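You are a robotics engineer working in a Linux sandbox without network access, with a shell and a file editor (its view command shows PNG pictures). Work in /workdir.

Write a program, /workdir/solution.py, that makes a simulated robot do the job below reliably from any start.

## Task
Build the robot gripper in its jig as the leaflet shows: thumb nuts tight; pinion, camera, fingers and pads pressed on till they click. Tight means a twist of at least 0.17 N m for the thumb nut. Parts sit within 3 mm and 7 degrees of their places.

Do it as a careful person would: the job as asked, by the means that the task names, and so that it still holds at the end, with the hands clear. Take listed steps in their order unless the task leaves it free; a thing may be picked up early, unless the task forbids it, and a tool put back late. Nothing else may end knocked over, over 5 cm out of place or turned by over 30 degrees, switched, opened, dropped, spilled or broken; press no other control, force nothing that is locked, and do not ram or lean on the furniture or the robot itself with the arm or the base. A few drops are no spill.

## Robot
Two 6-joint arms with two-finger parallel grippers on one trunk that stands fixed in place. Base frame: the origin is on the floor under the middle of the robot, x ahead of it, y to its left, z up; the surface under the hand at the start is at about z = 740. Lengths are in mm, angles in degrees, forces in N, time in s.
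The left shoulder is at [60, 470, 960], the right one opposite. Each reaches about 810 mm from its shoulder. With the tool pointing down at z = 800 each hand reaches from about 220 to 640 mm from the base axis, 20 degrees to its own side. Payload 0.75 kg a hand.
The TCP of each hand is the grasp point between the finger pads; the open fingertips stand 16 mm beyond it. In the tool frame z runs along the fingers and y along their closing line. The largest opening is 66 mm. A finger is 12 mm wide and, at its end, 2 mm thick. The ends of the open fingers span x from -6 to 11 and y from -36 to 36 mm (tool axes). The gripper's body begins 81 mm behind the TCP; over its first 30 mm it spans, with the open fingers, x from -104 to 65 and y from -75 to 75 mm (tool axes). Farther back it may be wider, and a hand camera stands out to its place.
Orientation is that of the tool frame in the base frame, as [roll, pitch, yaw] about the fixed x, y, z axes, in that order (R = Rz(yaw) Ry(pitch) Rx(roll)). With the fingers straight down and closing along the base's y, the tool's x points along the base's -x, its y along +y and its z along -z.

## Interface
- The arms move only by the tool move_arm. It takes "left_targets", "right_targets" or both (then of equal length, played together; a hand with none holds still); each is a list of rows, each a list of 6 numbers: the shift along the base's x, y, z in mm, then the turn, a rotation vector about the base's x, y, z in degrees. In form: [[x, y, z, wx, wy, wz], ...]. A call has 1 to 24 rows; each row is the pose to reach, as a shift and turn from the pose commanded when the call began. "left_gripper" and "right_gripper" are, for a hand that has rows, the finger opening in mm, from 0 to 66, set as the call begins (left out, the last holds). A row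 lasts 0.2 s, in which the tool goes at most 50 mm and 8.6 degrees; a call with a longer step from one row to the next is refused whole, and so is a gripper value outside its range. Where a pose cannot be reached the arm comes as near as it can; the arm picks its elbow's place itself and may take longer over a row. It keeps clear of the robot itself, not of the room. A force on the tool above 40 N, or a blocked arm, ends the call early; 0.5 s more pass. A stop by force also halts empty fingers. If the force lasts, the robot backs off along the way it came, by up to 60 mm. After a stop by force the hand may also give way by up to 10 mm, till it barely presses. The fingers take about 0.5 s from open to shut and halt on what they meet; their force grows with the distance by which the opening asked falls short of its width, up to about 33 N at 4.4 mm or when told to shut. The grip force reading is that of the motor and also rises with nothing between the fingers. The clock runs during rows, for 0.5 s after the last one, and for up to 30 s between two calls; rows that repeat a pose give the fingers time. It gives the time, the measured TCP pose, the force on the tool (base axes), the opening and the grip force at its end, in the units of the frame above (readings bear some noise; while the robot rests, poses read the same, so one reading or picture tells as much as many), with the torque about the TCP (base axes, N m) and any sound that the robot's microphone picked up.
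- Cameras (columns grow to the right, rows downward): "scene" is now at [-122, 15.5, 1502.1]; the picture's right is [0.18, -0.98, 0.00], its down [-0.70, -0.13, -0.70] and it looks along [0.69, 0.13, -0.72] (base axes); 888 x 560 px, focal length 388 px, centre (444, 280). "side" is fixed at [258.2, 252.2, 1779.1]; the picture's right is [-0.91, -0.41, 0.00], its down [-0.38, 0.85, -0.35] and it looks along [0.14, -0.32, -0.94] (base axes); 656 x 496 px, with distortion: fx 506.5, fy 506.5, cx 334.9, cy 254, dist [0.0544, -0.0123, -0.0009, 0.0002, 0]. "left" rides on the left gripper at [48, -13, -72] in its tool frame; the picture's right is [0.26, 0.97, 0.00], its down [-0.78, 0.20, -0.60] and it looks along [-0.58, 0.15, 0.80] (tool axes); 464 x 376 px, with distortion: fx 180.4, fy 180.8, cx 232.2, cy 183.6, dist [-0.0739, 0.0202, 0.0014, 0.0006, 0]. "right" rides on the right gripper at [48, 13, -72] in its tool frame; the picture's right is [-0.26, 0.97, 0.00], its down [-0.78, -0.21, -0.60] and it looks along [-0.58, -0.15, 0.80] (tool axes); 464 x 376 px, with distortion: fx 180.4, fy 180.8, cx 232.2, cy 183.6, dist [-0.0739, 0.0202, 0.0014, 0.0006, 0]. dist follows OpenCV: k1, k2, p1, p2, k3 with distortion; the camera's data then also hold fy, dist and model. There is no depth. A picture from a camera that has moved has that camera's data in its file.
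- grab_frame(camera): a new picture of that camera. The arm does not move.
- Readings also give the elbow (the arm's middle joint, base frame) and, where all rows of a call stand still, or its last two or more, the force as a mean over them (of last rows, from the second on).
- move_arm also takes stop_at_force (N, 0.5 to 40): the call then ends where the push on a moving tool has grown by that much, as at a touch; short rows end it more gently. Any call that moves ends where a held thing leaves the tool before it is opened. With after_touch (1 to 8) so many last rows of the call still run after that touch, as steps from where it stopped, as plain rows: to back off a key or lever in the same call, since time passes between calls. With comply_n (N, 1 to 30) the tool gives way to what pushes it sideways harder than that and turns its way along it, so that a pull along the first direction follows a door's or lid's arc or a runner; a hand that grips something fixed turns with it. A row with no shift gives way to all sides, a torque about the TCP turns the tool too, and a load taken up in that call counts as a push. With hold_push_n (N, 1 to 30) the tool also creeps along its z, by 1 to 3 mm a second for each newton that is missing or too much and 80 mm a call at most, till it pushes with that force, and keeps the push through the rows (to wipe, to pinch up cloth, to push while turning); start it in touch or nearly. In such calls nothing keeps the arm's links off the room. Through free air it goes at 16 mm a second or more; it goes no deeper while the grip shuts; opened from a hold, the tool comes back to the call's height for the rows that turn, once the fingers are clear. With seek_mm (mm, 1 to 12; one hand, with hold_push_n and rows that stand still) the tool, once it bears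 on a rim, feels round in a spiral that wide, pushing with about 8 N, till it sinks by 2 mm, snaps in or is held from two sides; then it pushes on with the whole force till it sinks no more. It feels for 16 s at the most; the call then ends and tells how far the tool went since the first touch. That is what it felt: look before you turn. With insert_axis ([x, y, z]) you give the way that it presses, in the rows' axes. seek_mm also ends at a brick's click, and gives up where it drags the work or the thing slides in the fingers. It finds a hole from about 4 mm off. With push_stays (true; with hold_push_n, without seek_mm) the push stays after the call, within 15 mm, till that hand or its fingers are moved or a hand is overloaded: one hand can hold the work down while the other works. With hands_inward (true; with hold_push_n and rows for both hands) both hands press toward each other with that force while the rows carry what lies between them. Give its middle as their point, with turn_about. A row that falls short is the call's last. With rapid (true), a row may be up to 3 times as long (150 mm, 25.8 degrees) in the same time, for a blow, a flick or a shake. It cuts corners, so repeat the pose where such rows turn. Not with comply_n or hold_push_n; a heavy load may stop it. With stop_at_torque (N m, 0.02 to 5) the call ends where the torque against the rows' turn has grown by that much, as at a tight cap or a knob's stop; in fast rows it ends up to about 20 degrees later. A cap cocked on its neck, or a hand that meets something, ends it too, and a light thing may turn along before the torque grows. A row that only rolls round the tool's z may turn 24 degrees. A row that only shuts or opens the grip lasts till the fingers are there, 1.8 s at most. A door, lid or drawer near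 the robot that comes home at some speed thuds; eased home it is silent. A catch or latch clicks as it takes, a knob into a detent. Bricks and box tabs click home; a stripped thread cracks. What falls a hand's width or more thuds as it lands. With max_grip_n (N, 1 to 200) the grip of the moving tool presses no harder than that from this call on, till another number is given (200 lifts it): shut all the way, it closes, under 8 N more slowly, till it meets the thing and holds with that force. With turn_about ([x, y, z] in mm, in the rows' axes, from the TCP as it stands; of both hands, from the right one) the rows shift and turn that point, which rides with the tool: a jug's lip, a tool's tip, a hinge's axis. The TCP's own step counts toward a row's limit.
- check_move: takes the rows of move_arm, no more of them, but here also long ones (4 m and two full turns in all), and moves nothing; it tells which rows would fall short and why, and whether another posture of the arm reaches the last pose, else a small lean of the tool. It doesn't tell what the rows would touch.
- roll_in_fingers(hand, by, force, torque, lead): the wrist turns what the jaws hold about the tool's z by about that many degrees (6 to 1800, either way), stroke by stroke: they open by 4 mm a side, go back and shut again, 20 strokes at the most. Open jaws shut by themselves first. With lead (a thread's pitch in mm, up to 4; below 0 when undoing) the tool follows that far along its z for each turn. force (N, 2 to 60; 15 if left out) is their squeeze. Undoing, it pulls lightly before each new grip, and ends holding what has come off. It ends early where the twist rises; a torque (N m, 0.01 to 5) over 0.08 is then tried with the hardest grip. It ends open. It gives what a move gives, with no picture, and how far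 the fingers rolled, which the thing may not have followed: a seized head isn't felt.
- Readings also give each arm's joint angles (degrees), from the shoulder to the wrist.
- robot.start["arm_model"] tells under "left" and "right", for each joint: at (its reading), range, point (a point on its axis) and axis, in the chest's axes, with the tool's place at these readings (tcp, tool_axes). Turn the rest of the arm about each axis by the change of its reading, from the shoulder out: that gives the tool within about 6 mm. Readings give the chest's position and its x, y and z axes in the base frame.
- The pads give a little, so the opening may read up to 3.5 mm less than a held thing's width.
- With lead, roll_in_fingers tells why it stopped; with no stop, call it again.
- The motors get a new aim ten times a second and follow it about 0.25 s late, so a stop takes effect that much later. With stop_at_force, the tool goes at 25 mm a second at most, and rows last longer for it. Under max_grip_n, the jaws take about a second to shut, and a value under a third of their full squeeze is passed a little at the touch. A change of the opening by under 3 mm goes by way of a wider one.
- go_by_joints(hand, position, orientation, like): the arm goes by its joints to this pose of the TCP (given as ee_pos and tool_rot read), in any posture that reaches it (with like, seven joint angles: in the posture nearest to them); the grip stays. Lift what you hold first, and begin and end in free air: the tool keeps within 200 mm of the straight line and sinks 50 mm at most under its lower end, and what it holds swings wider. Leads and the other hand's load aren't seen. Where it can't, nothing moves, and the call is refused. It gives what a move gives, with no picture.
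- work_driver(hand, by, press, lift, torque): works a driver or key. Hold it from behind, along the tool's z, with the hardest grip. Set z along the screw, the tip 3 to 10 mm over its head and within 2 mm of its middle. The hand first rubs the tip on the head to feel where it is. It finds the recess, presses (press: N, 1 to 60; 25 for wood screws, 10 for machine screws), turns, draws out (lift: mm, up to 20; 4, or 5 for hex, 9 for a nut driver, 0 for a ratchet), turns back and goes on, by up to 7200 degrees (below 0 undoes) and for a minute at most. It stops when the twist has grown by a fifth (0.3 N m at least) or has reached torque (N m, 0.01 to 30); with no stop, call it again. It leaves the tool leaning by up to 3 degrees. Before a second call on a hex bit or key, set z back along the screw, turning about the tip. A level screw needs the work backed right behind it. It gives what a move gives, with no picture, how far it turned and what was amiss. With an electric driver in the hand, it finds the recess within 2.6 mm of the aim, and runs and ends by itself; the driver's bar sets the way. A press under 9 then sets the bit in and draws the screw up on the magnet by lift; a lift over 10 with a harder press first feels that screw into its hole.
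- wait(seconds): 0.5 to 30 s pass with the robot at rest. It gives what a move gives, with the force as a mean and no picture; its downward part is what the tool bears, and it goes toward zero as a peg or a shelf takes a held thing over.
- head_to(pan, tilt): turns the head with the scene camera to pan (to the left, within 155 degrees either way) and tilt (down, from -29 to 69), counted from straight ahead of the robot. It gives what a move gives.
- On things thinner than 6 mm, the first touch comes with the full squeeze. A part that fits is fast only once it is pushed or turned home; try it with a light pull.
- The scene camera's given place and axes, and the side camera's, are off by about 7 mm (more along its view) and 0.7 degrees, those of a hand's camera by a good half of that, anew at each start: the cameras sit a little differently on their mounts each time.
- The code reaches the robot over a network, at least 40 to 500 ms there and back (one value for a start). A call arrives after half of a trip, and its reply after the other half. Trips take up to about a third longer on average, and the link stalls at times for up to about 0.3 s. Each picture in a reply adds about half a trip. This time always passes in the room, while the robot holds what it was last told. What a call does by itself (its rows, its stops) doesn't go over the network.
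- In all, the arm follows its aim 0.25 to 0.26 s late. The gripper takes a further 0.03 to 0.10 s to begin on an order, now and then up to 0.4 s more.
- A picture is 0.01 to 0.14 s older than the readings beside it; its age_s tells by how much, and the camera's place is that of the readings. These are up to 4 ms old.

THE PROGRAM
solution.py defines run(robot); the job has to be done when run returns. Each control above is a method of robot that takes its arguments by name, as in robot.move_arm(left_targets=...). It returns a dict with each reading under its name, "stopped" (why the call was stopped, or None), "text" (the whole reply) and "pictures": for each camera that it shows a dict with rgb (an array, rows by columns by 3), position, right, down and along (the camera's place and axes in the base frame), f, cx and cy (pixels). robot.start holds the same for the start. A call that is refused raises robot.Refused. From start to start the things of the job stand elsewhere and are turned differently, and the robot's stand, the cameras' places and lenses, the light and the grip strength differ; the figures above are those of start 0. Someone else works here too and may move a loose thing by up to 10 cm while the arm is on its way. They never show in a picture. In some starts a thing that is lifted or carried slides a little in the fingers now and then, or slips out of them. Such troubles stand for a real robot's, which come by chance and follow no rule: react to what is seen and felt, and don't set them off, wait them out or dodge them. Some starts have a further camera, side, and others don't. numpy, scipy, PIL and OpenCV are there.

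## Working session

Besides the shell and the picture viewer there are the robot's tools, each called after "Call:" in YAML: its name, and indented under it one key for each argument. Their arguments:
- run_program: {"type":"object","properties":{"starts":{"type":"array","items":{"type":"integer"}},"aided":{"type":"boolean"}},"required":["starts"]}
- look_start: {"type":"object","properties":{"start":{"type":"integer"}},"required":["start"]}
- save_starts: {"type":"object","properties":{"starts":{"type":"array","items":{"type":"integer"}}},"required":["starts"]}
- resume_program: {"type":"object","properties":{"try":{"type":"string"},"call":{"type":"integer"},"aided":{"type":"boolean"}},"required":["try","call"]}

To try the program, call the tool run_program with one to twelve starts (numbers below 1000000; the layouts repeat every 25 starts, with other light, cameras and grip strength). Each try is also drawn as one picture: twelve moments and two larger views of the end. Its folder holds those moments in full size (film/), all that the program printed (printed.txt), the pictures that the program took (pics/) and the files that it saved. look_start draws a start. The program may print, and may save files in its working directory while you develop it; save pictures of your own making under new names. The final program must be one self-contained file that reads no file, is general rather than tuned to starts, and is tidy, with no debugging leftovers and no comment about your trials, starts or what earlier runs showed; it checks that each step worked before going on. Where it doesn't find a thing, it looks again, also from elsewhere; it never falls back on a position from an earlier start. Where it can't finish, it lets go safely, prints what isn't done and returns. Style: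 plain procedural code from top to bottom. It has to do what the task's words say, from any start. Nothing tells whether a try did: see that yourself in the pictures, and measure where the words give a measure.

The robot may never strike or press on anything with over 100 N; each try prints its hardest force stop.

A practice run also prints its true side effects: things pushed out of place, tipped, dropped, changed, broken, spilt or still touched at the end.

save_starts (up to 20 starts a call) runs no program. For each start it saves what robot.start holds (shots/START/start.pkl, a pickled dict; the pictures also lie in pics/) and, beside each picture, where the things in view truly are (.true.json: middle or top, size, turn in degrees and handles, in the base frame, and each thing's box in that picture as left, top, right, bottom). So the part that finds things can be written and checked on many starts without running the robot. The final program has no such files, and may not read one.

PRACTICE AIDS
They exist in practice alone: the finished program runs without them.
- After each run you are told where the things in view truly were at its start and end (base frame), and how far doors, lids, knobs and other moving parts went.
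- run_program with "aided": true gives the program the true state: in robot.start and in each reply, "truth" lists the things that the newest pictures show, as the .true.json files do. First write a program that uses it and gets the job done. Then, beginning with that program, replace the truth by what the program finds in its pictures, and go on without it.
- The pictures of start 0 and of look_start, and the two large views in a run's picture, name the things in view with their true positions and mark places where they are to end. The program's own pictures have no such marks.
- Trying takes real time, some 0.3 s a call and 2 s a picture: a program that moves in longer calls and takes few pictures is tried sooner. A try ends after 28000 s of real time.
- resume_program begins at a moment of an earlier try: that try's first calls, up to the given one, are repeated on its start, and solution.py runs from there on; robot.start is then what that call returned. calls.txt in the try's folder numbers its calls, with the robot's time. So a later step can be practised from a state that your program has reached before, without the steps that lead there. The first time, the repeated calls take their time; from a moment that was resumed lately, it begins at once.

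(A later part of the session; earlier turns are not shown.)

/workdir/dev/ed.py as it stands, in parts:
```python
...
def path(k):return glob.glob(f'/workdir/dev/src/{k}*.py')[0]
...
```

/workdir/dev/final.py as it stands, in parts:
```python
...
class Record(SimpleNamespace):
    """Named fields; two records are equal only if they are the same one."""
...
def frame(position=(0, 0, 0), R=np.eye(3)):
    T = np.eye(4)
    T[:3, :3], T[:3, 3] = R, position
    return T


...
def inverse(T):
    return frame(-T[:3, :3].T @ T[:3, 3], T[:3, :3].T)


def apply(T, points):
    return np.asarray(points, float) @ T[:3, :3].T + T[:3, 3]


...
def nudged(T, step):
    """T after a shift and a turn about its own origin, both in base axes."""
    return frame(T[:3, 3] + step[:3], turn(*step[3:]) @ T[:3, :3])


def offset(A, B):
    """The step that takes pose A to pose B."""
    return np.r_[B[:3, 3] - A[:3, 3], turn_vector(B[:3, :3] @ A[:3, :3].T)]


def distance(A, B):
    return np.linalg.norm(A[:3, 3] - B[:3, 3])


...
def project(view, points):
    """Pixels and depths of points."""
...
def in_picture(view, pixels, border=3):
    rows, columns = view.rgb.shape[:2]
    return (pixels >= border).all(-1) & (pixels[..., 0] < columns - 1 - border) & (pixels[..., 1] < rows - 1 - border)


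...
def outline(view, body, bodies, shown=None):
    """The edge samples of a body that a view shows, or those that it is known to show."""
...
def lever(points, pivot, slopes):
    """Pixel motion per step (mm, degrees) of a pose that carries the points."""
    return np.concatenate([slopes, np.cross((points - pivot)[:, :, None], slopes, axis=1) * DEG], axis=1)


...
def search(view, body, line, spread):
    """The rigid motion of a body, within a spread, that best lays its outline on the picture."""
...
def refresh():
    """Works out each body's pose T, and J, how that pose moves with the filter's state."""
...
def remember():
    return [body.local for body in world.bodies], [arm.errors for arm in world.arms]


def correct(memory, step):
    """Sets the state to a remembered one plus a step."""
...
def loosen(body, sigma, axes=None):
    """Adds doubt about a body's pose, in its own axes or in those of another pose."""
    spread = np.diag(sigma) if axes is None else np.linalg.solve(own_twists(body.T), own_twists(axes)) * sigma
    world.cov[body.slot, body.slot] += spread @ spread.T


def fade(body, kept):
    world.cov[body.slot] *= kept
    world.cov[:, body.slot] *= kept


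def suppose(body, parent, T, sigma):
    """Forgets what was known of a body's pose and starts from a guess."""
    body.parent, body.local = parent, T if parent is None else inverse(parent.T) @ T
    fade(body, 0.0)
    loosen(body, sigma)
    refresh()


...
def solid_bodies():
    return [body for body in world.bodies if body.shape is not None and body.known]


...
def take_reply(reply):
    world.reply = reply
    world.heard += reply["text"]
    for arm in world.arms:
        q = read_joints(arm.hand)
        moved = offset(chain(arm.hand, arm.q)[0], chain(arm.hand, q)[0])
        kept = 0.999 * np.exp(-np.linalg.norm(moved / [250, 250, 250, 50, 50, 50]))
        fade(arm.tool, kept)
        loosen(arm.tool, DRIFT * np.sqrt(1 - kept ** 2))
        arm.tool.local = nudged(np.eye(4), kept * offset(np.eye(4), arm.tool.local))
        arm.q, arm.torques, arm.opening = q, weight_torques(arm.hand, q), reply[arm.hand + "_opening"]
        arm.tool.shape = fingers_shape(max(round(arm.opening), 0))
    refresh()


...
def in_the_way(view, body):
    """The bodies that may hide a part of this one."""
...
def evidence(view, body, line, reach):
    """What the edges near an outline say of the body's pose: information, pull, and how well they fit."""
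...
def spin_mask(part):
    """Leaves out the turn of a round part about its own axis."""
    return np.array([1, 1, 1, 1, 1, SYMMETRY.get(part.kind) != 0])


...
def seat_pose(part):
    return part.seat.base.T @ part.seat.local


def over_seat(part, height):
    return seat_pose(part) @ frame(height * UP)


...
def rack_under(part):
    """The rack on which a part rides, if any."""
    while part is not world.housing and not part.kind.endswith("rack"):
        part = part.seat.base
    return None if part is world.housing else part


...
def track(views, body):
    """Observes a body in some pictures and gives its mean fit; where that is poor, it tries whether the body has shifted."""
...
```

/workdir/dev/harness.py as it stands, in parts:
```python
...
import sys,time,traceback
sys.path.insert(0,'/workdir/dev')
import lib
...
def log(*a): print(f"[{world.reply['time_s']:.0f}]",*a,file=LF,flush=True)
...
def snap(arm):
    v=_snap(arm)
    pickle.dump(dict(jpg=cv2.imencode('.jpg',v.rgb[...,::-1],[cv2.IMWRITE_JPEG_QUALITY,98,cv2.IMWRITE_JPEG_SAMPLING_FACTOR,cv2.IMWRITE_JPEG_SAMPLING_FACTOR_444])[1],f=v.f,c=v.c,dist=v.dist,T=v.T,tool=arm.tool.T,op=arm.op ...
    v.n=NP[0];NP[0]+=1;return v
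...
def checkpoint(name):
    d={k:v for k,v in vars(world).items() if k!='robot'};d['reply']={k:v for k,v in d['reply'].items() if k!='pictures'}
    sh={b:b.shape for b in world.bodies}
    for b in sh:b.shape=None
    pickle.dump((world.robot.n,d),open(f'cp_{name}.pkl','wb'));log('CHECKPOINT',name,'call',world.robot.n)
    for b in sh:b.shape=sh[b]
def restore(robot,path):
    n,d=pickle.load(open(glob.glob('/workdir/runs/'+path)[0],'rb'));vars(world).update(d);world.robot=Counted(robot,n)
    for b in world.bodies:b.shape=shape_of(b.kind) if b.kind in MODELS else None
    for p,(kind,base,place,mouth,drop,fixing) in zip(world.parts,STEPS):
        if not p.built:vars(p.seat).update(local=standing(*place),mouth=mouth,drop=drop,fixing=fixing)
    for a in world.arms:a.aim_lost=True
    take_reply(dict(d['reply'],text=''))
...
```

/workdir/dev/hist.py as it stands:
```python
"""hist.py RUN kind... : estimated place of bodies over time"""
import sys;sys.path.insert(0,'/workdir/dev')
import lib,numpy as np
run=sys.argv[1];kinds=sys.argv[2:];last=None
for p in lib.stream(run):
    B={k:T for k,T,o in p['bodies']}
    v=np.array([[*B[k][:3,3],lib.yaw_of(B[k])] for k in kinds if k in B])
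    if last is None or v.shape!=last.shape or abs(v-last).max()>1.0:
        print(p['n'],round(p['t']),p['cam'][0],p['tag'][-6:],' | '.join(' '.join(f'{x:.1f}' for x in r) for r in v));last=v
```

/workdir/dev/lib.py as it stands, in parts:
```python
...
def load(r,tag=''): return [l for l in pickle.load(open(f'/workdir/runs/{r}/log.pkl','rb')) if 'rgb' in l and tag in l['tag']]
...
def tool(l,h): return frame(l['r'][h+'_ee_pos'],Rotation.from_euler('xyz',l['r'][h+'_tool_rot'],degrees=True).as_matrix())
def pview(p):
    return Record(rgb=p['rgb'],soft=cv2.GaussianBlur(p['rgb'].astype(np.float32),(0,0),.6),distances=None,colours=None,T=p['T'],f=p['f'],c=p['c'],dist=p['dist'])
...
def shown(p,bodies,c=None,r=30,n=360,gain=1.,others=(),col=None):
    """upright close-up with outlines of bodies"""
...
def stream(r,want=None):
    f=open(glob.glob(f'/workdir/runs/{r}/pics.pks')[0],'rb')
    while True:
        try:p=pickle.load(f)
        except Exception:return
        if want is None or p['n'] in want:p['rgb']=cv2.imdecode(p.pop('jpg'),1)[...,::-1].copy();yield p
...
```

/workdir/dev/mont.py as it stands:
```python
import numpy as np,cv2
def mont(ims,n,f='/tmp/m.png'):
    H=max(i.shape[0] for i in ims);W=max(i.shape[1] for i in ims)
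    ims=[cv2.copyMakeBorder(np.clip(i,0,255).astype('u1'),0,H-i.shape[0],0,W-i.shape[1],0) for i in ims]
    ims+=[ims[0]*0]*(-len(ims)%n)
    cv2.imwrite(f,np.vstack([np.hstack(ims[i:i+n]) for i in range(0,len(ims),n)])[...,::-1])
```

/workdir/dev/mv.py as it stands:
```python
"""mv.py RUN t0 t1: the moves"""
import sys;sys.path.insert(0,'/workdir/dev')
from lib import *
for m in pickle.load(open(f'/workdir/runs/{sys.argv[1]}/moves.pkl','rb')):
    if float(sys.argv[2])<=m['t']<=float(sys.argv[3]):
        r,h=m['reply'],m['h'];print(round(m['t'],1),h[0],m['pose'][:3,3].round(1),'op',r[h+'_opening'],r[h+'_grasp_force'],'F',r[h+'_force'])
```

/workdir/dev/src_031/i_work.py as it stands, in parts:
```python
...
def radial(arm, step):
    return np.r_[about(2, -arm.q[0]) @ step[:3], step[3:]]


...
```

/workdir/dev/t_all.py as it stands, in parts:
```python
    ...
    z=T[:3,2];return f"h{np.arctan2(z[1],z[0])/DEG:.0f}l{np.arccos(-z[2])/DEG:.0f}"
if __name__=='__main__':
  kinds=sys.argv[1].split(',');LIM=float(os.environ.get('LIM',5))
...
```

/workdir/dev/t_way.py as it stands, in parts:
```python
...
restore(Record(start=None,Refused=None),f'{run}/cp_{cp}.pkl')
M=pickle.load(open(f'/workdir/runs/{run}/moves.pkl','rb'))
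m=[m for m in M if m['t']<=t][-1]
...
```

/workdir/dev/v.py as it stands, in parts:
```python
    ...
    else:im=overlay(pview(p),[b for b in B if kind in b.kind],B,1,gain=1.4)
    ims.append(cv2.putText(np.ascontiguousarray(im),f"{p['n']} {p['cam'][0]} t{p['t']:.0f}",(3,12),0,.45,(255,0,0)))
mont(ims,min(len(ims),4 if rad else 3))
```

View /tmp/m.png

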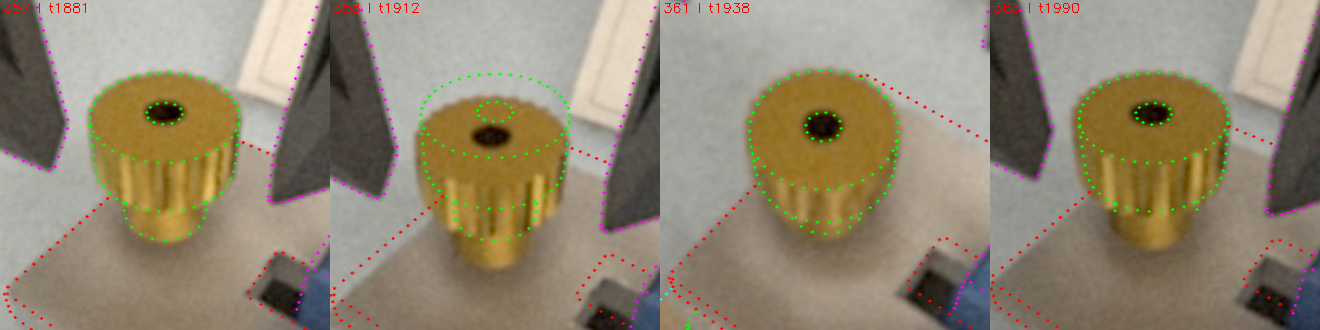

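```bash
cd /workdir; dev/lg 031_start14 1840 1990 obs | grep "obs.*\(housing\|cover\)" | cut -c1-100 | head -20; python dev/hist.py 031_start14 jig housing | tail -5; python - <<'E'
import re,glob,numpy as np
# truth of housing through the servo/nut logs
for s in (14,35,11):
    L=[l for l in open(f'/workdir/runs/031_start{s}/log.txt') if '  nut ' in l]
    print(s,sorted(set(tuple(map(float,m)) for l in L for m in re.findall(r'\((5\d\d)\.0, (-?\d+)\.0, 8',l))))
E
python dev/v.py 031_start14 housing 0 357 358 363
```

```text
[1856] obs 356 l housing 0.7 [ 0.45 -0.36 -0.18 0.01 -0.13 -0.14]
[1856] obs 356 l cover 0.5 [ 0.17 0.08 -0.35 0.23 0.4 0.13]
[1881] obs 357 l housing 0.7 [ 0.1 -0.86 -0.01 -0.08 0.01 -0.14]
[1881] obs 357 l cover 0.5 [-0.1 0.01 -0.23 -0.04 0.2 -0.14]
[1912] obs 358 l housing 0.6 [2.77 1.45 1.45 0.09 0.08 0.04]
[1912] obs 358 l cover 0.4 [ 0. -0. -0. 0. 0. -0.]
[1927] obs 360 r housing 0.9 [ 0.02 -0.47 0. -0.05 -0. 0. ]
[1927] obs 359 l housing 0.7 [-0.51 -0.79 -0.26 -0.06 0.59 0.04]
[1927] obs 360 r cover 0.9 [ 0.24 0.7 1.23 0.23 -0.06 0.47]
[1927] obs 359 l cover 0.5 [-0.2 -0.2 -0.09 0.1 0.23 0.19]
[1938] obs 361 l housing 0.6 [ 1.54 -0.26 0.13 -0.03 -0.2 -0.02]
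[1938] obs 361 l cover 0.2 [ 0. 0. -0. -0. 0. -0.]
[1959] obs 362 l housing 0.7 [-0.62 -0.92 -0.27 -0.1 -0.02 -0.04]
[1959] obs 362 l cover 0.5 [-0.35 -0.02 0.09 0. 0.12 -0.06]
[1990] obs 363 l housing 0.6 [ 2.87 0.07 1.04 -0.03 0.03 0.11]
[1990] obs 363 l cover 0.3 [ 0. -0. -0. -0. 0. 0.]
26 96 r  557.3 39.0 740.0 -89.6 | 557.3 39.0 747.0 -89.6
104 520 r deck 558.0 38.3 739.9 -89.6 | 558.4 38.1 747.0 -89.5
364 2004 r mb nut 558.3 38.2 740.2 -89.6 | 559.5 38.9 747.3 -89.8
383 2287 l mb nut 558.4 38.2 740.2 -89.6 | 560.6 39.4 747.3 -89.9
418 2734 r mb nut 558.5 38.2 740.2 -89.6 | 559.6 39.4 747.3 -89.7
14 [(554.0, -37.0), (555.0, -37.0), (555.0, -36.0), (555.0, 107.0), (555.0, 108.0), (556.0, -37.0), (556.0, -36.0), (556.0, 107.0), (556.0, 108.0)]
35 [(554.0, -37.0), (554.0, 107.0), (555.0, -37.0), (555.0, -36.0), (555.0, 107.0), (556.0, -36.0), (556.0, 106.0), (556.0, 107.0), (556.0, 108.0)]
11 [(554.0, -138.0), (554.0, -137.0), (554.0, 6.0), (554.0, 7.0), (555.0, -138.0), (555.0, -137.0), (555.0, 6.0), (555.0, 7.0), (556.0, 7.0)]
```

View /tmp/m.png

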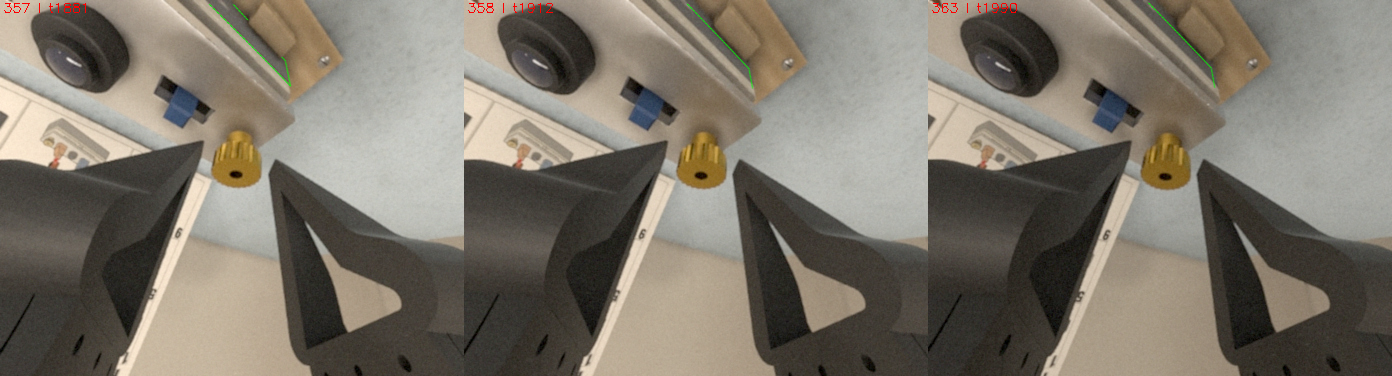

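```bash
cd /workdir; dev/show make_view outline find_edges search; sed -n '/^def pview/,/^def [a-oq-z]/p' dev/lib.py | head -14; grep -n "def stream" -A12 dev/lib.py
```

```text
def make_view(picture):
    """A picture with its lens, its camera's pose and its brightness and hue channels."""
    axes = np.array([picture["right"], picture["down"], picture["along"]], float).T
    rgb = np.ascontiguousarray(picture["rgb"])
    return Record(rgb=rgb, soft=cv2.GaussianBlur(rgb.astype(np.float32), (0, 0), 0.6), distances=None, colours=None,
                  T=frame(picture["position"], Rotation.from_matrix(axes).as_matrix()),
                  f=np.array([picture["f"], picture.get("fy", picture["f"])], float),
                  c=np.array([picture["cx"], picture["cy"]], float) - PIXEL_SHIFT,
                  dist=np.array(picture.get("dist", np.zeros(5)), float))
def outline(view, body, bodies, shown=None):
    """The edge samples of a body that a view shows, or those that it is known to show."""
    edges, T = body.shape.edges, body.T
    sight = unit(apply(inverse(T), view.T[:3, 3]) - edges.at)
    face_n, face_m = dot(edges.n, sight), dot(edges.m, sight)
    contour = (face_n > 0) != (face_m > 0)
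    index = np.flatnonzero(contour | (~edges.smooth & (np.minimum(face_n, face_m) > 0.1)))
    if shown is not None:
        index, bodies = shown, []
    n, m, along = edges.n[index], edges.m[index], edges.along[index]
    side = unit(np.cross(along, sight[index]))
    side *= np.where(dot(side, n + m) < 0, -1, 1)[:, None]
    bulge = np.where(contour[index, None], side, unit(n + m)) - (n + m) / (1 + dot(n, m))[:, None]
    points = apply(T, edges.at[index] + edges.fillet[index, None] * bulge)
    pixels, depth = project(view, points)
    keep = in_picture(view, pixels) & (depth > 15)
    keep[keep] = unhidden(view, apply(T, edges.at[index[keep]]), bodies, body)
    if body.kind == "hand":
        keep &= np.isinf(cast(body.shape, T, view.T[:3, 3], apply(T, edges.at[index] + 0.2 * side))[0])
    index, points, pixels = index[keep], points[keep], pixels[keep]
    slopes = pixel_slopes(view, points, pixels)
    tangent = np.einsum("ni,nij->nj", along[keep] @ T[:3, :3].T, slopes)
    normal = unit(tangent)[:, ::-1] * [1, -1]
    normal *= np.where(dot(normal, np.einsum("ni,nij->nj", side[keep] @ T[:3, :3].T, slopes)) < 0, -1, 1)[:, None]
    return Record(index=index, points=points, pixels=pixels, normal=normal, slopes=slopes,
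                  length=np.linalg.norm(tangent, axis=1) * edges.length[index], contour=contour[index])
def find_edges(view, line, reach):
    """For each sample: how far along its normal the picture has an edge, and how clear that is."""
    steps = np.arange(-reach - 1.5, reach + 1.6, 0.5)
    tangent = line.normal[:, ::-1] * [1, -1] * np.clip(line.length / 3, 0.7, 2.0)[:, None]
    across = line.pixels[:, None] + steps[:, None] * line.normal[:, None]
    colours = sum(sample(view.soft, across + k * tangent[:, None]) for k in (-1, 0, 1)) / 3
    slope = np.linalg.norm(colours[:, 2:] - colours[:, :-2], axis=2)
    slope = (slope[:, 2:] + 2 * slope[:, 1:-1] + slope[:, :-2]) / 4
    before, here, after = slope[:, :-2], slope[:, 1:-1], slope[:, 2:]
    noise = 3.0 + 0.025 * colours.mean((1, 2))[:, None]
    clear = here ** 2 / (here ** 2 + noise ** 2)
    merit = ((here >= before) & (here > after)) * clear * here ** 0.4 * np.exp(-0.8 * (steps[3:-3] / reach) ** 2)
    best = np.arange(len(merit)), merit.argmax(1)
    bend = np.minimum(before[best] - 2 * here[best] + after[best], -1e-6)
    found = steps[3:-3][best[1]] + np.clip(0.25 * (before[best] - after[best]) / bend, -0.25, 0.25)
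    return found, (merit[best] > 0) * clear[best] ** 2
def search(view, body, line, spread):
    """The rigid motion of a body, within a spread, that best lays its outline on the picture."""
    picked = np.searchsorted(np.cumsum(line.length), (np.arange(80) + 0.5) / 80 * line.length.sum())
    line = Record(**{key: value[picked] for key, value in vars(line).items()})
    J = np.einsum("nij,nj->ni", lever(line.points, PIVOT, line.slopes), line.normal) @ spread
    effect, axes = np.linalg.eigh(J.T @ J / len(J))
    blur = max(np.sqrt(effect.sum()) / 3, 1.5)
    guesses = RANDOM.normal(size=(int(np.clip(400 * blur, 400, 2500)), 6))
    while True:
        fit = match(view, line, motions(guesses @ spread.T, PIVOT), min(blur, 6.0))
        order = np.argsort(0.004 * dot(guesses, guesses) - fit)[:max(len(guesses) // 12, 20)]
        if blur < 1.3:
            return motions(guesses[order[:1]] @ spread.T, PIVOT)[0]
        blur *= 0.72
        jitter = RANDOM.normal(size=(len(order), 9, 6)) / np.sqrt(4 + 2.5 * abs(effect) / blur ** 2) @ axes.T
        jitter[:, 0] = 0
        guesses = (guesses[order, None] + jitter).reshape(-1, 6)
def pview(p):
    return Record(rgb=p['rgb'],soft=cv2.GaussianBlur(p['rgb'].astype(np.float32),(0,0),.6),distances=None,colours=None,T=p['T'],f=p['f'],c=p['c'],dist=p['dist'])
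def pics(r,tag=''): return [p for p in pickle.load(open(f'/workdir/runs/{r}/pics.pkl','rb')) if tag in p['tag']]
def phand(p): return Record(kind='hand',shape=fingers_shape(round(p['op'])),T=p['tool'],halo=.7)
def upright(p,c,r=30,n=360,gain=1.,up=UP):
56:def stream(r,want=None):
57-    f=open(glob.glob(f'/workdir/runs/{r}/pics.pks')[0],'rb')
58-    while True:
59-        try:p=pickle.load(f)
60-        except Exception:return
61-        if want is None or p['n'] in want:p['rgb']=cv2.imdecode(p.pop('jpg'),1)[...,::-1].copy();yield p
62-def pbodies(p): return [Record(kind=k,T=T,shape=fingers_shape(max(round(o),0)) if k=='hand' else shape_of(k),halo=.6 if k=='hand' else -.08) for k,T,o in p['bodies'] if k!=p['cam']+' palm']
63-NAMES={'servo motor':'servo','motor controller':'controller','battery pack':'battery','guide deck':'deck','slotted cover':'cover','orange rack bar':'orange rack','blue rack bar':'blue rack','steel roller':'roller','cover spacer':'spacer','brass pinion':'pinion','thumb nut':'thumb nut','palm camera':'palm camera','orange finger':'orange finger'}
64-def true_parts(s):
65-    return [(k,standing(*t['centre'][:2],740,t['yaw'])@frame((28,-5,0) if 'rack' in k else (0,0,0))) for n,k in NAMES.items() for j,t in LAY[n] if j==s%25]
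```

```bash
cd /workdir; grep -n "keep=" dev/src/*.py | cut -c1-120; dev/e <<'E'
fn('''
def in_sight(view, body):
    """A body's outline in a picture, if enough of it shows."""
    if in_picture(view, project(view, apply(body.T, body.shape.corners))[0]).any():
        line = outline(view, body, in_the_way(view, body))
        if line.length.sum() > 25:
            return line
    return None


def joined(lines):
    """Several outlines as one, in which the short ones count for more than their length."""
    line = Record(**{key: np.concatenate([vars(line)[key] for line in lines]) for key in vars(lines[0])})
    line.length = np.concatenate([line.length / np.sqrt(line.length.sum()) for line in lines])
    return line


def observe(view, body, least=0.45, company=()):
    """Finds a body near where it is expected, with others that go with it, and takes that in if it fits. Returns the fit."""
    view.T = view.camera.T
    lines = {other: line for other in (body, *company) if (line := in_sight(view, other))}
    if not lines:
        return None
    memory, step, line = remember(), np.zeros(len(world.cov)), joined(list(lines.values()))
    H = body.J - view.camera.J
    S = H @ world.cov @ H.T + 1e-8 * np.eye(6)
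    J = np.einsum("nij,nj->ni", lever(line.points, PIVOT, line.slopes), line.normal)
    if np.sqrt(np.mean(dot(J @ S, J))) > 1.2:
        wanted = inverse(view.T) @ search(view, line, np.linalg.cholesky(S) * 1.3) @ body.T
        for _ in range(3):
            motion = view.camera.T @ wanted @ inverse(body.T)
            step += world.cov @ H.T @ np.linalg.solve(S + 1e-3 * np.eye(6), offset(frame(PIVOT), motion @ frame(PIVOT)))
            correct(memory, step)
    for reach in (4, 3, 2, 1.5):
        view.T = view.camera.T
        lines = {other: outline(view, other, in_the_way(view, other), line.index if reach in (3, 1.5) else None)
                 for other, line in lines.items()}
        lines = {other: line for other, line in lines.items() if line.length.sum() > 20}
        if not lines:
            fit = 0.0
            break
        blocks, pulls, fits = zip(*[evidence(view, other, line, reach) for other, line in lines.items()])
        fit = np.average(fits, weights=[np.sqrt(line.length.sum()) for line in lines.values()])
        trusted = np.repeat(np.array(fits) >= (0.4 if company and reach < 3 else 0), 6)
        A, g = block_diag(*blocks) * trusted, np.concatenate(pulls) * trusted
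        H = np.vstack([other.J - view.camera.J for other in lines])
        gain = world.cov @ H.T @ np.linalg.inv(np.eye(len(H)) + A @ H @ world.cov @ H.T)
        step = gain @ (g + A @ H @ step)
        correct(memory, step)
    if fit >= least:
        world.cov = world.cov - gain @ A @ (H @ world.cov)
        world.cov = (world.cov + world.cov.T) / 2
    else:
        correct(memory, 0 * step)
    view.T = view.camera.T
    return fit
''','observe')
rep("def search(view, body, line, spread):","def search(view, line, spread):")
rep('''def suppose(body''','''def stray(body, home, sigma, kept):
    """Lets a body stray anew within its play about a home; only a share of what was known of it still holds."""
    fade(body, kept)
    loosen(body, np.multiply(sigma, np.sqrt(1 - kept ** 2)))
    body.local = nudged(home, kept * offset(home, body.local))


def suppose(body''')
rep('''        kept = 0.999 * np.exp(-np.linalg.norm(moved / [250, 250, 250, 50, 50, 50]))
        fade(arm.tool, kept)
        loosen(arm.tool, DRIFT * np.sqrt(1 - kept ** 2))
        arm.tool.local = nudged(np.eye(4), kept * offset(np.eye(4), arm.tool.local))
''','''        stray(arm.tool, np.eye(4), DRIFT, 0.999 * np.exp(-np.linalg.norm(moved / [250, 250, 250, 50, 50, 50])))
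''')
fn('''
def allow_play(part):
    """A built part may have shifted a little in its seat, and a rack may have slid."""
    home, angle = part.seat.local.copy(), 1 / part.shape.radius / DEG
    if part is rack_under(part):
        home[0, 3] = part.local[0, 3]
        loosen(part, [0.3, 0, 0, 0.3, 0, 0])
    play = 0.2 if part.seat.fixing else 0.4
    stray(part, home, spin_mask(part) * [play, play, 0.3, 0.15 * angle, 0.15 * angle, play * angle], 0.88)


def follow_work(views, base, slid):
    """Finds all that has been built in some pictures; a base that rides on a rack may have slid with it."""
    built, rack = [part for part in world.parts if part.built], rack_under(base)
    stray(world.housing, frame((0, 0, 7)), [0.7, 0.7, 0.05, 0.02, 0.02, 0.4], 0.96)
    for part in built:
        allow_play(part)
    if rack:
        loosen(rack, [slid, 0.2, 0, 0.4, 0.15, 0])
    refresh()
    for view in views:
        observe(view, world.housing, company=[world.jig] + [part for part in built if not rack or rack_under(part) is not rack])
    if rack:
        track(views, base)


def watch(eyes, part, slid=1.2):
    """Pictures of a part and of what it goes on."""
    views = [snap(arm) for arm in eyes][::-1]
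    follow_work(views, part.seat.base, slid)
    return views
''','watch')
E
cat > dev/replay.py <<'E'
"""replay.py RUN step [n ...]: passive replay of one step's pictures from its checkpoint, with the present tracking"""
import sys,os,time;sys.path.insert(0,'/workdir/dev');os.chdir('/tmp')
from harness import *
import harness
lib.log=lambda *a:None;lib.observe=harness._observe
def replay(run,k,show=(),verbose=True):
    restore(Record(start=None,Refused=None),f'{run}/cp_{k}.pkl');part=world.parts[int(str(k).strip('b'))];t0=world.reply['time_s']
    log_=open(f'/workdir/runs/{run}/log.txt').read().split('CHECKPOINT')
    seg=[s for s in log_ if s.startswith(f' {k} ')][0];import re
    N=sorted({int(n) for n in re.findall(r'obs (\d+) . (?:housing|deck|cover)',seg)})
    M=[m for m in pickle.load(open(f'/workdir/runs/{run}/moves.pkl','rb')) if m['t']>t0];ims=[];out=[]
    for p in stream(run,N):
        while M and M[0]['t']<=p['t']:take_reply(dict(M.pop(0)['reply'],text=''))
        arm=[a for a in world.arms if a.hand==p['cam']][0];v=pview(p);v.camera=arm.camera
        rec=[T for kk,T,o in p['bodies'] if kk==part.kind and all(distance(T,b.T)>4 for b in world.parts if b is not part and b.kind==kk)]
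        if rec:suppose(part,world.table,arm.camera.T@inverse(p['T'])@max(rec,key=lambda T:T[2,3]),np.zeros(6))
        before=inverse(arm.camera.T)@seat_pose(part);c=time.process_time()
        follow_work([v],part.seat.base,.5)
        jump=offset(arm.camera.T@before,seat_pose(part));out.append([*jump[:3],time.process_time()-c])
        if verbose:print(p['n'],p['cam'][0],jump[:3].round(1),offset(frame((0,0,7)),world.housing.local)[[0,1,5]].round(1),end=' | ')
        if p['n'] in show:
            q=dict(p,T=arm.camera.T);B=[b for b in solid_bodies() if b is not arm.palm];c=apply(seat_pose(part),part.shape.middle);rad=float(os.environ.get('RAD',35))
            near=[x for x in B if np.linalg.norm(apply(x.T,x.shape.middle)-c)<x.shape.radius+rad]
            ims.append(cv2.putText(np.ascontiguousarray(shown(q,near,c,rad,330,1.5,B)),f"{p['n']} {p['cam'][0]}",(3,12),0,.45,(255,0,0)))
    return ims,np.array(out)
if __name__=='__main__':
    ims=[]
    for a in sys.argv[1:]:
        run,k,*N=a.split(',');i,o=replay(run,k,list(map(int,N)),False);ims+=i;print(a,len(o),'jump sd',o[:,:3].std(0).round(2),'max',abs(o[:,:3]).max(0).round(1),'cpu',o[:,3].mean().round(2))
    if ims:mont(ims,4)
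E
python dev/replay.py 031_start35,9,240,241,247,248 031_start35,16,506,509 031_start14,13,358,363
```

```text
dev/src/f_look.py:43:def observe(view, body, least=0.45, keep=True):
031_start35,9,240,241,247,248 60 jump sd [0.39 0.29 0.42] max [1.9 0.9 1.7] cpu 0.1
031_start35,16,506,509 15 jump sd [0.27 0.58 0.32] max [0.4 1.6 0.8] cpu 0.18
031_start14,13,358,363 52 jump sd [0.43 0.24 0.4 ] max [1.4 0.8 1.2] cpu 0.18
```

View /tmp/m.png

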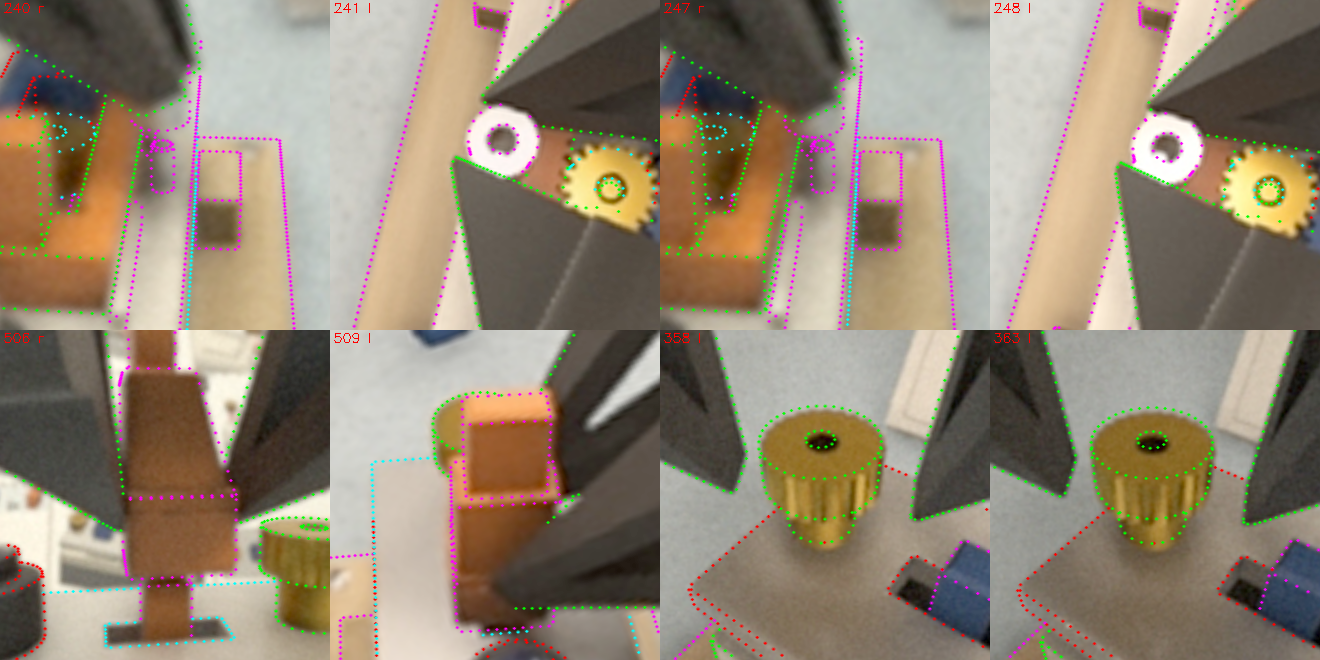

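```bash
cd /workdir; cat > dev/replay2.py <<'E'
"""replay2.py RUN... : old and new estimate of each part's offset at its landings -> /tmp/rp_RUN.pkl"""
import sys,os,time,re;sys.path.insert(0,'/workdir/dev');os.chdir('/tmp')
from harness import *
import harness
lib.log=lambda *a:None;lib.observe=harness._observe
KS=list(map(int,os.environ.get('KS',' '.join(map(str,range(19)))).split()))
for run in sys.argv[1:]:
    out=[];segs=open(f'/workdir/runs/{run}/log.txt').read().split('CHECKPOINT');MM=pickle.load(open(f'/workdir/runs/{run}/moves.pkl','rb'))
    for k in KS:
        seg=[s for s in segs if s.startswith(f' {k} ')]
        if not seg:continue
        seg=seg[0];restore(Record(start=None,Refused=None),f'{run}/cp_{k}.pkl');part=world.parts[k];t0=world.reply['time_s']
        for hop in seg.split(' hop ')[1:]:
            hop=hop.split('SEATED')[0].split('TROUBLE')[0]
            lands=[(float(t),np.array(v.split(),float)) for t,v in re.findall(r'\[(\d+)\]   land \[(.*)\]',hop)]
            if not lands:continue
            holder=[a for a in world.arms if a.hand==hop.split()[0]][0]
            N=sorted({int(n) for n in re.findall(r'obs (\d+) . (?:housing|deck|cover)',hop)});P=list(stream(run,N))
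            ev=[(m['t'],0,i,m) for i,m in enumerate(MM) if t0<m['t']<lands[-1][0]+.6]+[(p['t'],1,p['n'],p) for p in P];t0=lands[-1][0]+.6;hung=False;views=[]
            ev.sort(key=lambda e:e[:3])
            for j,(t,kind,_,e) in enumerate(ev):
                if kind==0:
                    take_reply(dict(e['reply'],text=''))
                    if lands and e['h']==holder.hand and round(t)==lands[0][0] and e['args'][1].get('pace')==.1:
                        out.append((run[9:],k,holder.hand[0],lands.pop(0)[1],radial(holder,-offset(part.T,over_seat(part,part.seat.mouth))),holder.q[0]))
                    continue
                arm=[a for a in world.arms if a.hand==e['cam']][0];v=pview(e);v.camera=arm.camera;views.insert(0,v)
                if not hung:
                    tool=[T for kk,T,o in e['bodies'] if kk==holder.hand+' palm'][0]
                    T=min([T for kk,T,o in e['bodies'] if kk==part.kind],key=lambda T:distance(T,tool))
                    suppose(part,holder.tool,holder.tool.T@inverse(tool)@T,np.zeros(6));loosen(part,[.8,.3,.8,.8,1.2,.8],holder.tool.T@frame(TIP));holder.held=part;part.known=hung=True
                if j+1<len(ev) and ev[j+1][1]==1:continue
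                if len(views)>1:loosen(part,[0.3,0.1,0.3,0.3,1.2,0.3],holder.tool.T@frame(TIP))
                follow_work(views,part.seat.base,.6);track(views,part);views=[]
            holder.held=None
    pickle.dump(out,open(f'/tmp/rp_{run}.pkl','wb'))
E
cat > dev/rpsum.py <<'E'
import pickle,glob,numpy as np,sys
R=[r for f in glob.glob(f'/tmp/rp_{sys.argv[1]}*') for r in pickle.load(open(f,'rb'))]
np.set_printoptions(precision=2,suppress=True)
for name,ks in dict(box=(0,1,2),deck=(3,),pinion=(4,),rack=(5,6),spacer=(7,8),far=(9,),near=(10,),cover=(11,),cam=(12,),nut=(13,14),finger=(15,16),pad=(17,18)).items():
    P=[r for r in R if r[1] in ks and r[3][2]<-2.5];X=[r for r in R if r[1] in ks and r[3][2]>-2.5]
    if not P:continue
    o=np.array([r[3][:2] for r in P]);n=np.array([r[4][:2] for r in P]);d=np.array([r[4][:3]-r[3][:3] for r in X]).reshape(-1,3)
    print(name,len(P),'old',o.mean(0),o.std(0),'new',n.mean(0),n.std(0),'| miss',len(X),'rms change',np.sqrt((d**2).mean(0)) if len(d) else '','z',np.mean([r[4][2] for r in X]).round(1) if X else '')
E
time (python dev/replay2.py 031_start{2,8,14,45,31} & python dev/replay2.py 031_start{35,46,30,26,11}; wait) 2>&1 | tail -8; python dev/rpsum.py 031
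```

```text
box 30 old [-1.04 -0.05] [0.8  0.64] new [-0.79 -0.11] [0.55 0.74] | miss 10 rms change [1.04 1.21 0.33] z -1.0
deck 10 old [-0.86  0.  ] [0.67 0.59] new [-0.62  0.04] [0.48 0.5 ] | miss 0 rms change  z 
pinion 10 old [-0.27  0.19] [0.51 0.58] new [-0.4   0.42] [0.31 0.66] | miss 6 rms change [0.28 1.24 0.97] z -0.3
rack 23 old [-0.44  0.07] [0.75 0.51] new [-0.37 -0.09] [0.65 0.93] | miss 15 rms change [0.72 1.88 0.77] z -0.5
spacer 21 old [-0.32  0.16] [0.68 0.63] new [-0.25  0.06] [0.81 0.48] | miss 13 rms change [1.29 1.24 1.1 ] z -0.1
far 10 old [-0.89 -0.42] [0.37 0.48] new [-0.66 -0.52] [0.78 0.56] | miss 35 rms change [1.29 0.86 0.4 ] z 0.2
near 9 old [-0.12 -0.04] [0.88 0.53] new [-0.12 -0.01] [0.92 0.65] | miss 35 rms change [1.01 1.51 0.6 ] z 0.6
cover 10 old [-0.72 -0.1 ] [0.64 0.46] new [3.67 8.55] [12.21 26.22] | miss 9 rms change [20.18 40.46  0.53] z -0.6
cam 9 old [-0.35 -0.36] [0.67 0.42] new [-0.01 -0.18] [0.93 0.28] | miss 3 rms change [0.97 0.77 0.36] z -0.9
nut 18 old [-0.43 -0.4 ] [0.68 0.63] new [-0.12 -0.17] [0.77 0.29] | miss 12 rms change [1.12 1.2  0.65] z -0.2
finger 19 old [-0.63 -0.2 ] [0.94 0.64] new [-0.15 -0.3 ] [1.73 1.24] | miss 28 rms change [1.69 2.07 0.66] z 0.3
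pad 18 old [-0.61 -0.09] [0.87 0.65] new [-0.41 -0.32] [1.01 1.12] | miss 10 rms change [1.26 0.87 0.29] z -0.6
real	5m50.359s
user	9m51.677s
sys	0m10.872s
```

```bash
cd /workdir; python - <<'E'
import pickle,glob,numpy as np
np.set_printoptions(precision=1,suppress=True)
R=[r for f in glob.glob('/tmp/rp_031*') for r in pickle.load(open(f,'rb'))]
for r in R:
    if r[3][2]<-2.5 and np.linalg.norm(r[4][:2])>2:print(r[:3],r[3][:3],r[4])
print()
for r in R:
    if r[1] in(9,10) and r[0] in('35','26','45'):print(r[0],r[1],r[2],r[3][:3],r[4][:3],end=';')
E
```

```text
('35', 15, 'l') [ 0.2 -0.4 -4.9] [ 5.7 -4.6  2.8  1.3 -0.7 -1.3]
('26', 15, 'r') [-1.7 -0.1 -6.3] [-3.  -1.6 -7.1  0.6 -0.3  0.6]
('46', 2, 'l') [-0.9  0.2 -9.7] [-0.1 -2.5 -9.9 -2.5  0.3  1.4]
('46', 12, 'r') [ 0.8 -0.3 -3.5] [ 2.1 -0.1 -3.4  0.7 -0.7 -0.1]
('46', 17, 'l') [-1.1  0.4 -6.3] [-2.1  1.2 -7.7  0.4 -0.2 -0.4]
('46', 18, 'r') [-3.1  1.7 -8.5] [-1.5  2.3 -9.   0.1 -0.2  0.4]
('8', 5, 'r') [-2.3 -0.5 -4.7] [-1.1 -1.9 -4.3 -0.2 -0.   0.2]
('8', 11, 'r') [-0.9 -0.4 -3.9] [40.3 87.2 -1.5  0.7 -0.6  1.5]
('8', 17, 'r') [ 0.5 -2.  -3.4] [ 2.  -3.4 -2.9  0.5 -0.9  0.3]
('11', 10, 'r') [ 0.2 -0.  -4.6] [-1.8  0.9 -4.3  0.7  8.7  0. ]
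('45', 6, 'r') [-0.2 -0.3 -4.6] [-0.3 -2.4 -4.3 -0.3 -3.   0.3]
('14', 18, 'r') [-1.   0.1 -4.7] [-1.6 -1.5 -5.7 -3.4  0.5  0.2]

35 9 l [0.8 0.3 0.7] [ 1.6 -0.4  0.4];35 9 l [2.6 0.5 0.3] [ 3.4 -0.2  0. ];35 9 l [ 0.9 -0.1  0.5] [ 1.9 -1.   0.4];35 9 l [-0.1 -0.4  2. ] [ 0.3 -1.   1.7];35 9 l [2.1 1.6 0.6] [2.5 1.  0.4];35 9 l [1.3 1.5 0.6] [2.1 0.6 0.3];35 9 l [0.5 1.6 1.3] [0.8 0.7 1.3];35 9 l [1.6 2.5 0.2] [1.9 1.6 0.3];35 9 l [0.2 0.7 1.2] [ 0.7 -0.1  1. ];35 9 l [2.  2.  0.1] [ 2.5  1.2 -0.1];35 9 l [-0.1  0.8  0.9] [ 0.5 -0.5  0. ];35 9 l [1.5 1.4 0.3] [ 2.2  0.  -0.5];35 9 l [0.1 2.5 0.8] [3.6 2.4 0.2];35 9 l [1.2 2.5 0.9] [4.7 2.4 0.4];35 9 l [ 1.5 -0.4  0.6] [ 2.  -1.   0.6];35 9 l [-0.6 -1.  -3.3] [-0.  -1.5 -3.3];35 10 l [-0.9  1.4  0.5] [-1.   1.5 -0.1];35 10 l [-0.3 -0.8 -9.2] [-0.4 -0.7 -9.7];26 9 r [ 0.5 -1.5 -0.1] [ 1.4 -0.5  0.6];26 9 r [ 1.5 -3.  -1.4] [ 2.5 -2.  -0.6];26 9 r [-0.2 -2.   0.5] [ 1.  -1.2  0.7];26 9 r [ 0.9 -3.4 -0.9] [ 2.  -2.6 -0.7];26 9 r [ 1.1 -1.9 -0.1] [ 2.3 -1.1 -0.1];26 9 r [ 0.3 -0.8  0.2] [1.9 0.2 0.2];26 9 r [ 2.  -1.2 -0.2] [ 3.5 -0.3 -0.2];26 9 r [0.  0.7 0.5] [1.2 1.3 0.3];26 9 r [ 1.7 -0.1 -0.2] [ 3.   0.4 -0.4];26 9 r [-0.6 -1.5 -4.2] [ 0.3 -0.9 -4.5];26 10 r [0.6 0.1 0.5] [ 2.9 -0.9  0.4];26 10 r [ 2.2 -0.2  0.4] [ 4.4 -1.2  0.4];26 10 r [-0.2 -0.5  1.1] [ 0.7 -0.1  0.6];26 10 r [ 1.5 -0.8  0.9] [ 2.4 -0.4  0.3];26 10 r [ 0.7 -0.4  1.2] [1.5 0.4 0.7];26 10 r [ 2.3 -0.8  0.4] [ 3.1 -0.1 -0.1];26 10 r [0.6 0.3 0.3] [ 1.6  0.8 -0.3];26 10 r [ 2.9 -0.1  0.3] [ 4.   0.4 -0.3];26 10 r [-2.1 -0.4 -5. ] [-1.2  0.6 -5.8];45 9 l [-0.6  0.8  0.6] [-0.   1.1  0.1];45 9 l [1.9 0.8 0.6] [2.4 1.1 0.2];45 9 l [-1.3 -0.2 -3. ] [-1.   0.  -3.4];45 10 r [ 0.9 -1.   1.3] [ 0.5 -2.8  2.2];45 10 r [ 0.5 -0.3 -0.4] [ 0.7 -2.5  0.4];45 10 r [ 2.2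 -0.1 -0.7] [ 2.5 -2.3  0.1];45 10 r [ 1.4 -0.4 -0.3] [ 1.5 -2.6  0.4];45 10 r [ 1.5 -0.4  0.9] [ 1.7 -2.6  1.9];45 10 r [ 0.6 -0.1 -0.1] [ 1.  -1.9  0.7];45 10 r [ 2.7  0.8 -0.6] [ 3.2 -1.1  0.2];45 10 r [ 0.1 -0.4  0.9] [ 0.6 -2.2  1.8];45 10 r [2.4 0.1 0.5] [ 2.9 -1.7  1.4];45 10 r [-1.   0.7 -0.2] [-0.8 -1.5  0.7];45 10 r [ 1.6  0.1 -0.6] [ 1.9 -2.   0.3];45 10 r [ 0.  0. -0.] [-0.1 -1.5 -0.1];45 10 r [ 1.5 -0.3 -0.7] [ 1.4 -1.9 -0.7];45 10 l [-0.6 -0.4 -3.9] [-0.2 -0.2 -4.3];
```

```bash
cd /workdir; for a in "35 660 712" "35 3150 3204" "35 3290 3312" "45 3936 3945"; do set -- $a; dev/lg 031_start$1 $2 $3 | cut -c1-120 | tail -5; python dev/mv.py 031_start$1 $(($3-14)) $3 | tail -3 | cut -c1-60; echo; done; python - <<'E'
import pickle
for m in pickle.load(open('/workdir/runs/031_start45/moves.pkl','rb')):
    if 2228<m['t']<2232 or 2296<m['t']<2301:print(m['aim'].round(1),m['q'].round(1))
E
cat dev/t_way.py | head -20
```

```text
[674] left at [ 2.2 -0.4 -0.01 -0.03 0.04 0.1 ]
[674] hop left 10 lean 24 True [-65. 59. 52. 10. 46. -22.] [-44. 54. 51. 19. 58. -49.]
[693] lowered 2 [ 0.6 0.38 -0.52 0.01 0.28 0.06]
[697] in hand [ 0.0 0.07 -0.1 -0.25 -0.2 -0.24] 8.8
[709] TROUBLE the right arm has no clear way
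701.6 l [550.9  70.9 873.6] op 8.8 32.7 F [4.5, -3.3, -4.9]
707.1 r [539.  -38.2 926.7] op 66.0 0.0 F [-13.6, -9.9, 0.5]
709.3 l [548.5  68.3 853.3] op 8.8 33.2 F [3.0, -2.0, 3.5]

[3194] before 6.5 [ 1.4 -1.17 3.19 0.18 -0.89 -1.33] 0.0 [5.5, -7, 14.5]
[3195] before 9 [ 1.4 -1.31 2.94 0.67 -1.09 -1.41] 0.0 [-7, 6.1, 17.2]
[3197] before 12 [ 1.8 -1.48 2.7 1.23 -1.52 -1.81] 0.0 [-3.9, 4.3, 23.9]
[3200] held 2.4 1.9 4.7 [ 0.6 -2.98 4.09 2.05 -1.44 -1.63]
[3203] TROUBLE the right arm has no clear way
3198.9 l [550.   61.8 852.7] op 21.2 33.0 F [-12.1, 12.3, 28
3200.3 l [549.2  61.4 854.6] op 21.2 33.3 F [-9.3, 9.3, -2.6
3203.2 l [552.4  65.9 876.8] op 21.2 32.7 F [6.3, -5.9, -5.0

[3303] over 1 [-1.2 -0.1 3.23 0.24 0.27 -0.09] 11.5
[3306] land [-0.8 -0.2 0.6 0.14 0.37 -0.01]
[3308] land [ 2.0 -0.41 0.33 -0.48 0.02 0.32]
[3310] SLID blue rack 1.0 0.59 0.97
[3310] TROUBLE the right arm has no clear way
3305.9 l [554.6  70.2 870.2] op 19.8 32.6 F [-13.3, 8.0, 5.1
3307.9 l [556.7  68.9 869.9] op 19.8 32.4 F [-0.4, 1.6, 10.9
3310.3 l [553.9  68.4 886.1] op 19.8 32.9 F [-0.9, 0.2, -5.6

[3938] SEATED blue pad 0.8 [-0.01 -0.08 0.16 -0.1 -0.02 0.38] free 0.83 [-0. -0.14 0.24 -0.46 -0.12 0.45] -0.3 []
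[3938] CHECKPOINT 18b call 2404
[3943] TROUBLE the left arm has no clear way
3934.8 l [ 538.1   19.1 1049.6] op 23.3 0.0 F [6.8, -7.4, -3
3938.2 l [510.9  65.5 891. ] op 66.0 0.1 F [0.3, -1.1, 3.9]
3943.1 r [533.4  -6.4 943.2] op 66.0 0.1 F [-14.7, -16.9, -3

[ 31.9  66.5  50.6  65.2  19.2 -74.1] [ 31.6  66.7  51.4  65.3  19.8 -74.1]
[ 31.8  67.2  50.7  67.5  19.  -76.6] [ 31.5  67.3  51.4  68.3  19.2 -77. ]
[ 31.9  67.7  50.8  69.1  18.6 -78.2] [ 31.5  67.5  51.4  70.4  18.9 -78.2]
[ 33.   67.9  42.3  30.6  26.3 141.4] [ 32.6  68.2  43.1  30.5  26.4 141.3]
[ 32.9  68.3  42.6  31.4  25.7 140.5] [ 32.5  68.5  43.1  31.2  25.8 140.7]
[ 32.7  68.1  41.1  29.6  27.2 142.5] [ 32.5  68.8  41.3  29.5  27.7 142.5]
import sys,os;sys.path.insert(0,'/workdir/dev');os.chdir('/tmp')
from harness import *
run,cp,t,h=sys.argv[1],sys.argv[2],float(sys.argv[3]),sys.argv[4]
restore(Record(start=None,Refused=None),f'{run}/cp_{cp}.pkl')
M=pickle.load(open(f'/workdir/runs/{run}/moves.pkl','rb'))
m=[m for m in M if m['t']<=t][-1]
take_reply(dict(m['reply'],text=''))
arm=[a for a in world.arms if a.hand[0]==h][0]
print(arm.q,arm.tool.T[:3,3],JOINT_LOW,JOINT_HIGH)
T=parking(arm);ends=arm.tool.T,T
for level in np.arange(min(end[2, 3] for end in ends), TABLE + 340, 25):
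    start, end = (joints_near(arm, raised(pose, max(level - pose[2, 3], 0)), q).clip(JOINT_LOW - [0, 0, 5, 0, 0, 0], JOINT_HIGH) for pose, q in zip(ends, (arm.q, joints_for(arm, T))))
    worst=[]
    for i,q in enumerate(np.linspace(start,end,30)):
        P=pose_at(arm,q)
        for nm,s in(('f',fingers_shape(66)),('p',arm.palm.shape)):
            for b in obstacles(arm):worst.append((round(clearance(s,P,[b],30),1),i,nm,getattr(b,'kind','fixed')))
    print(round(level),start.round(),end.round(),min(worst))
```

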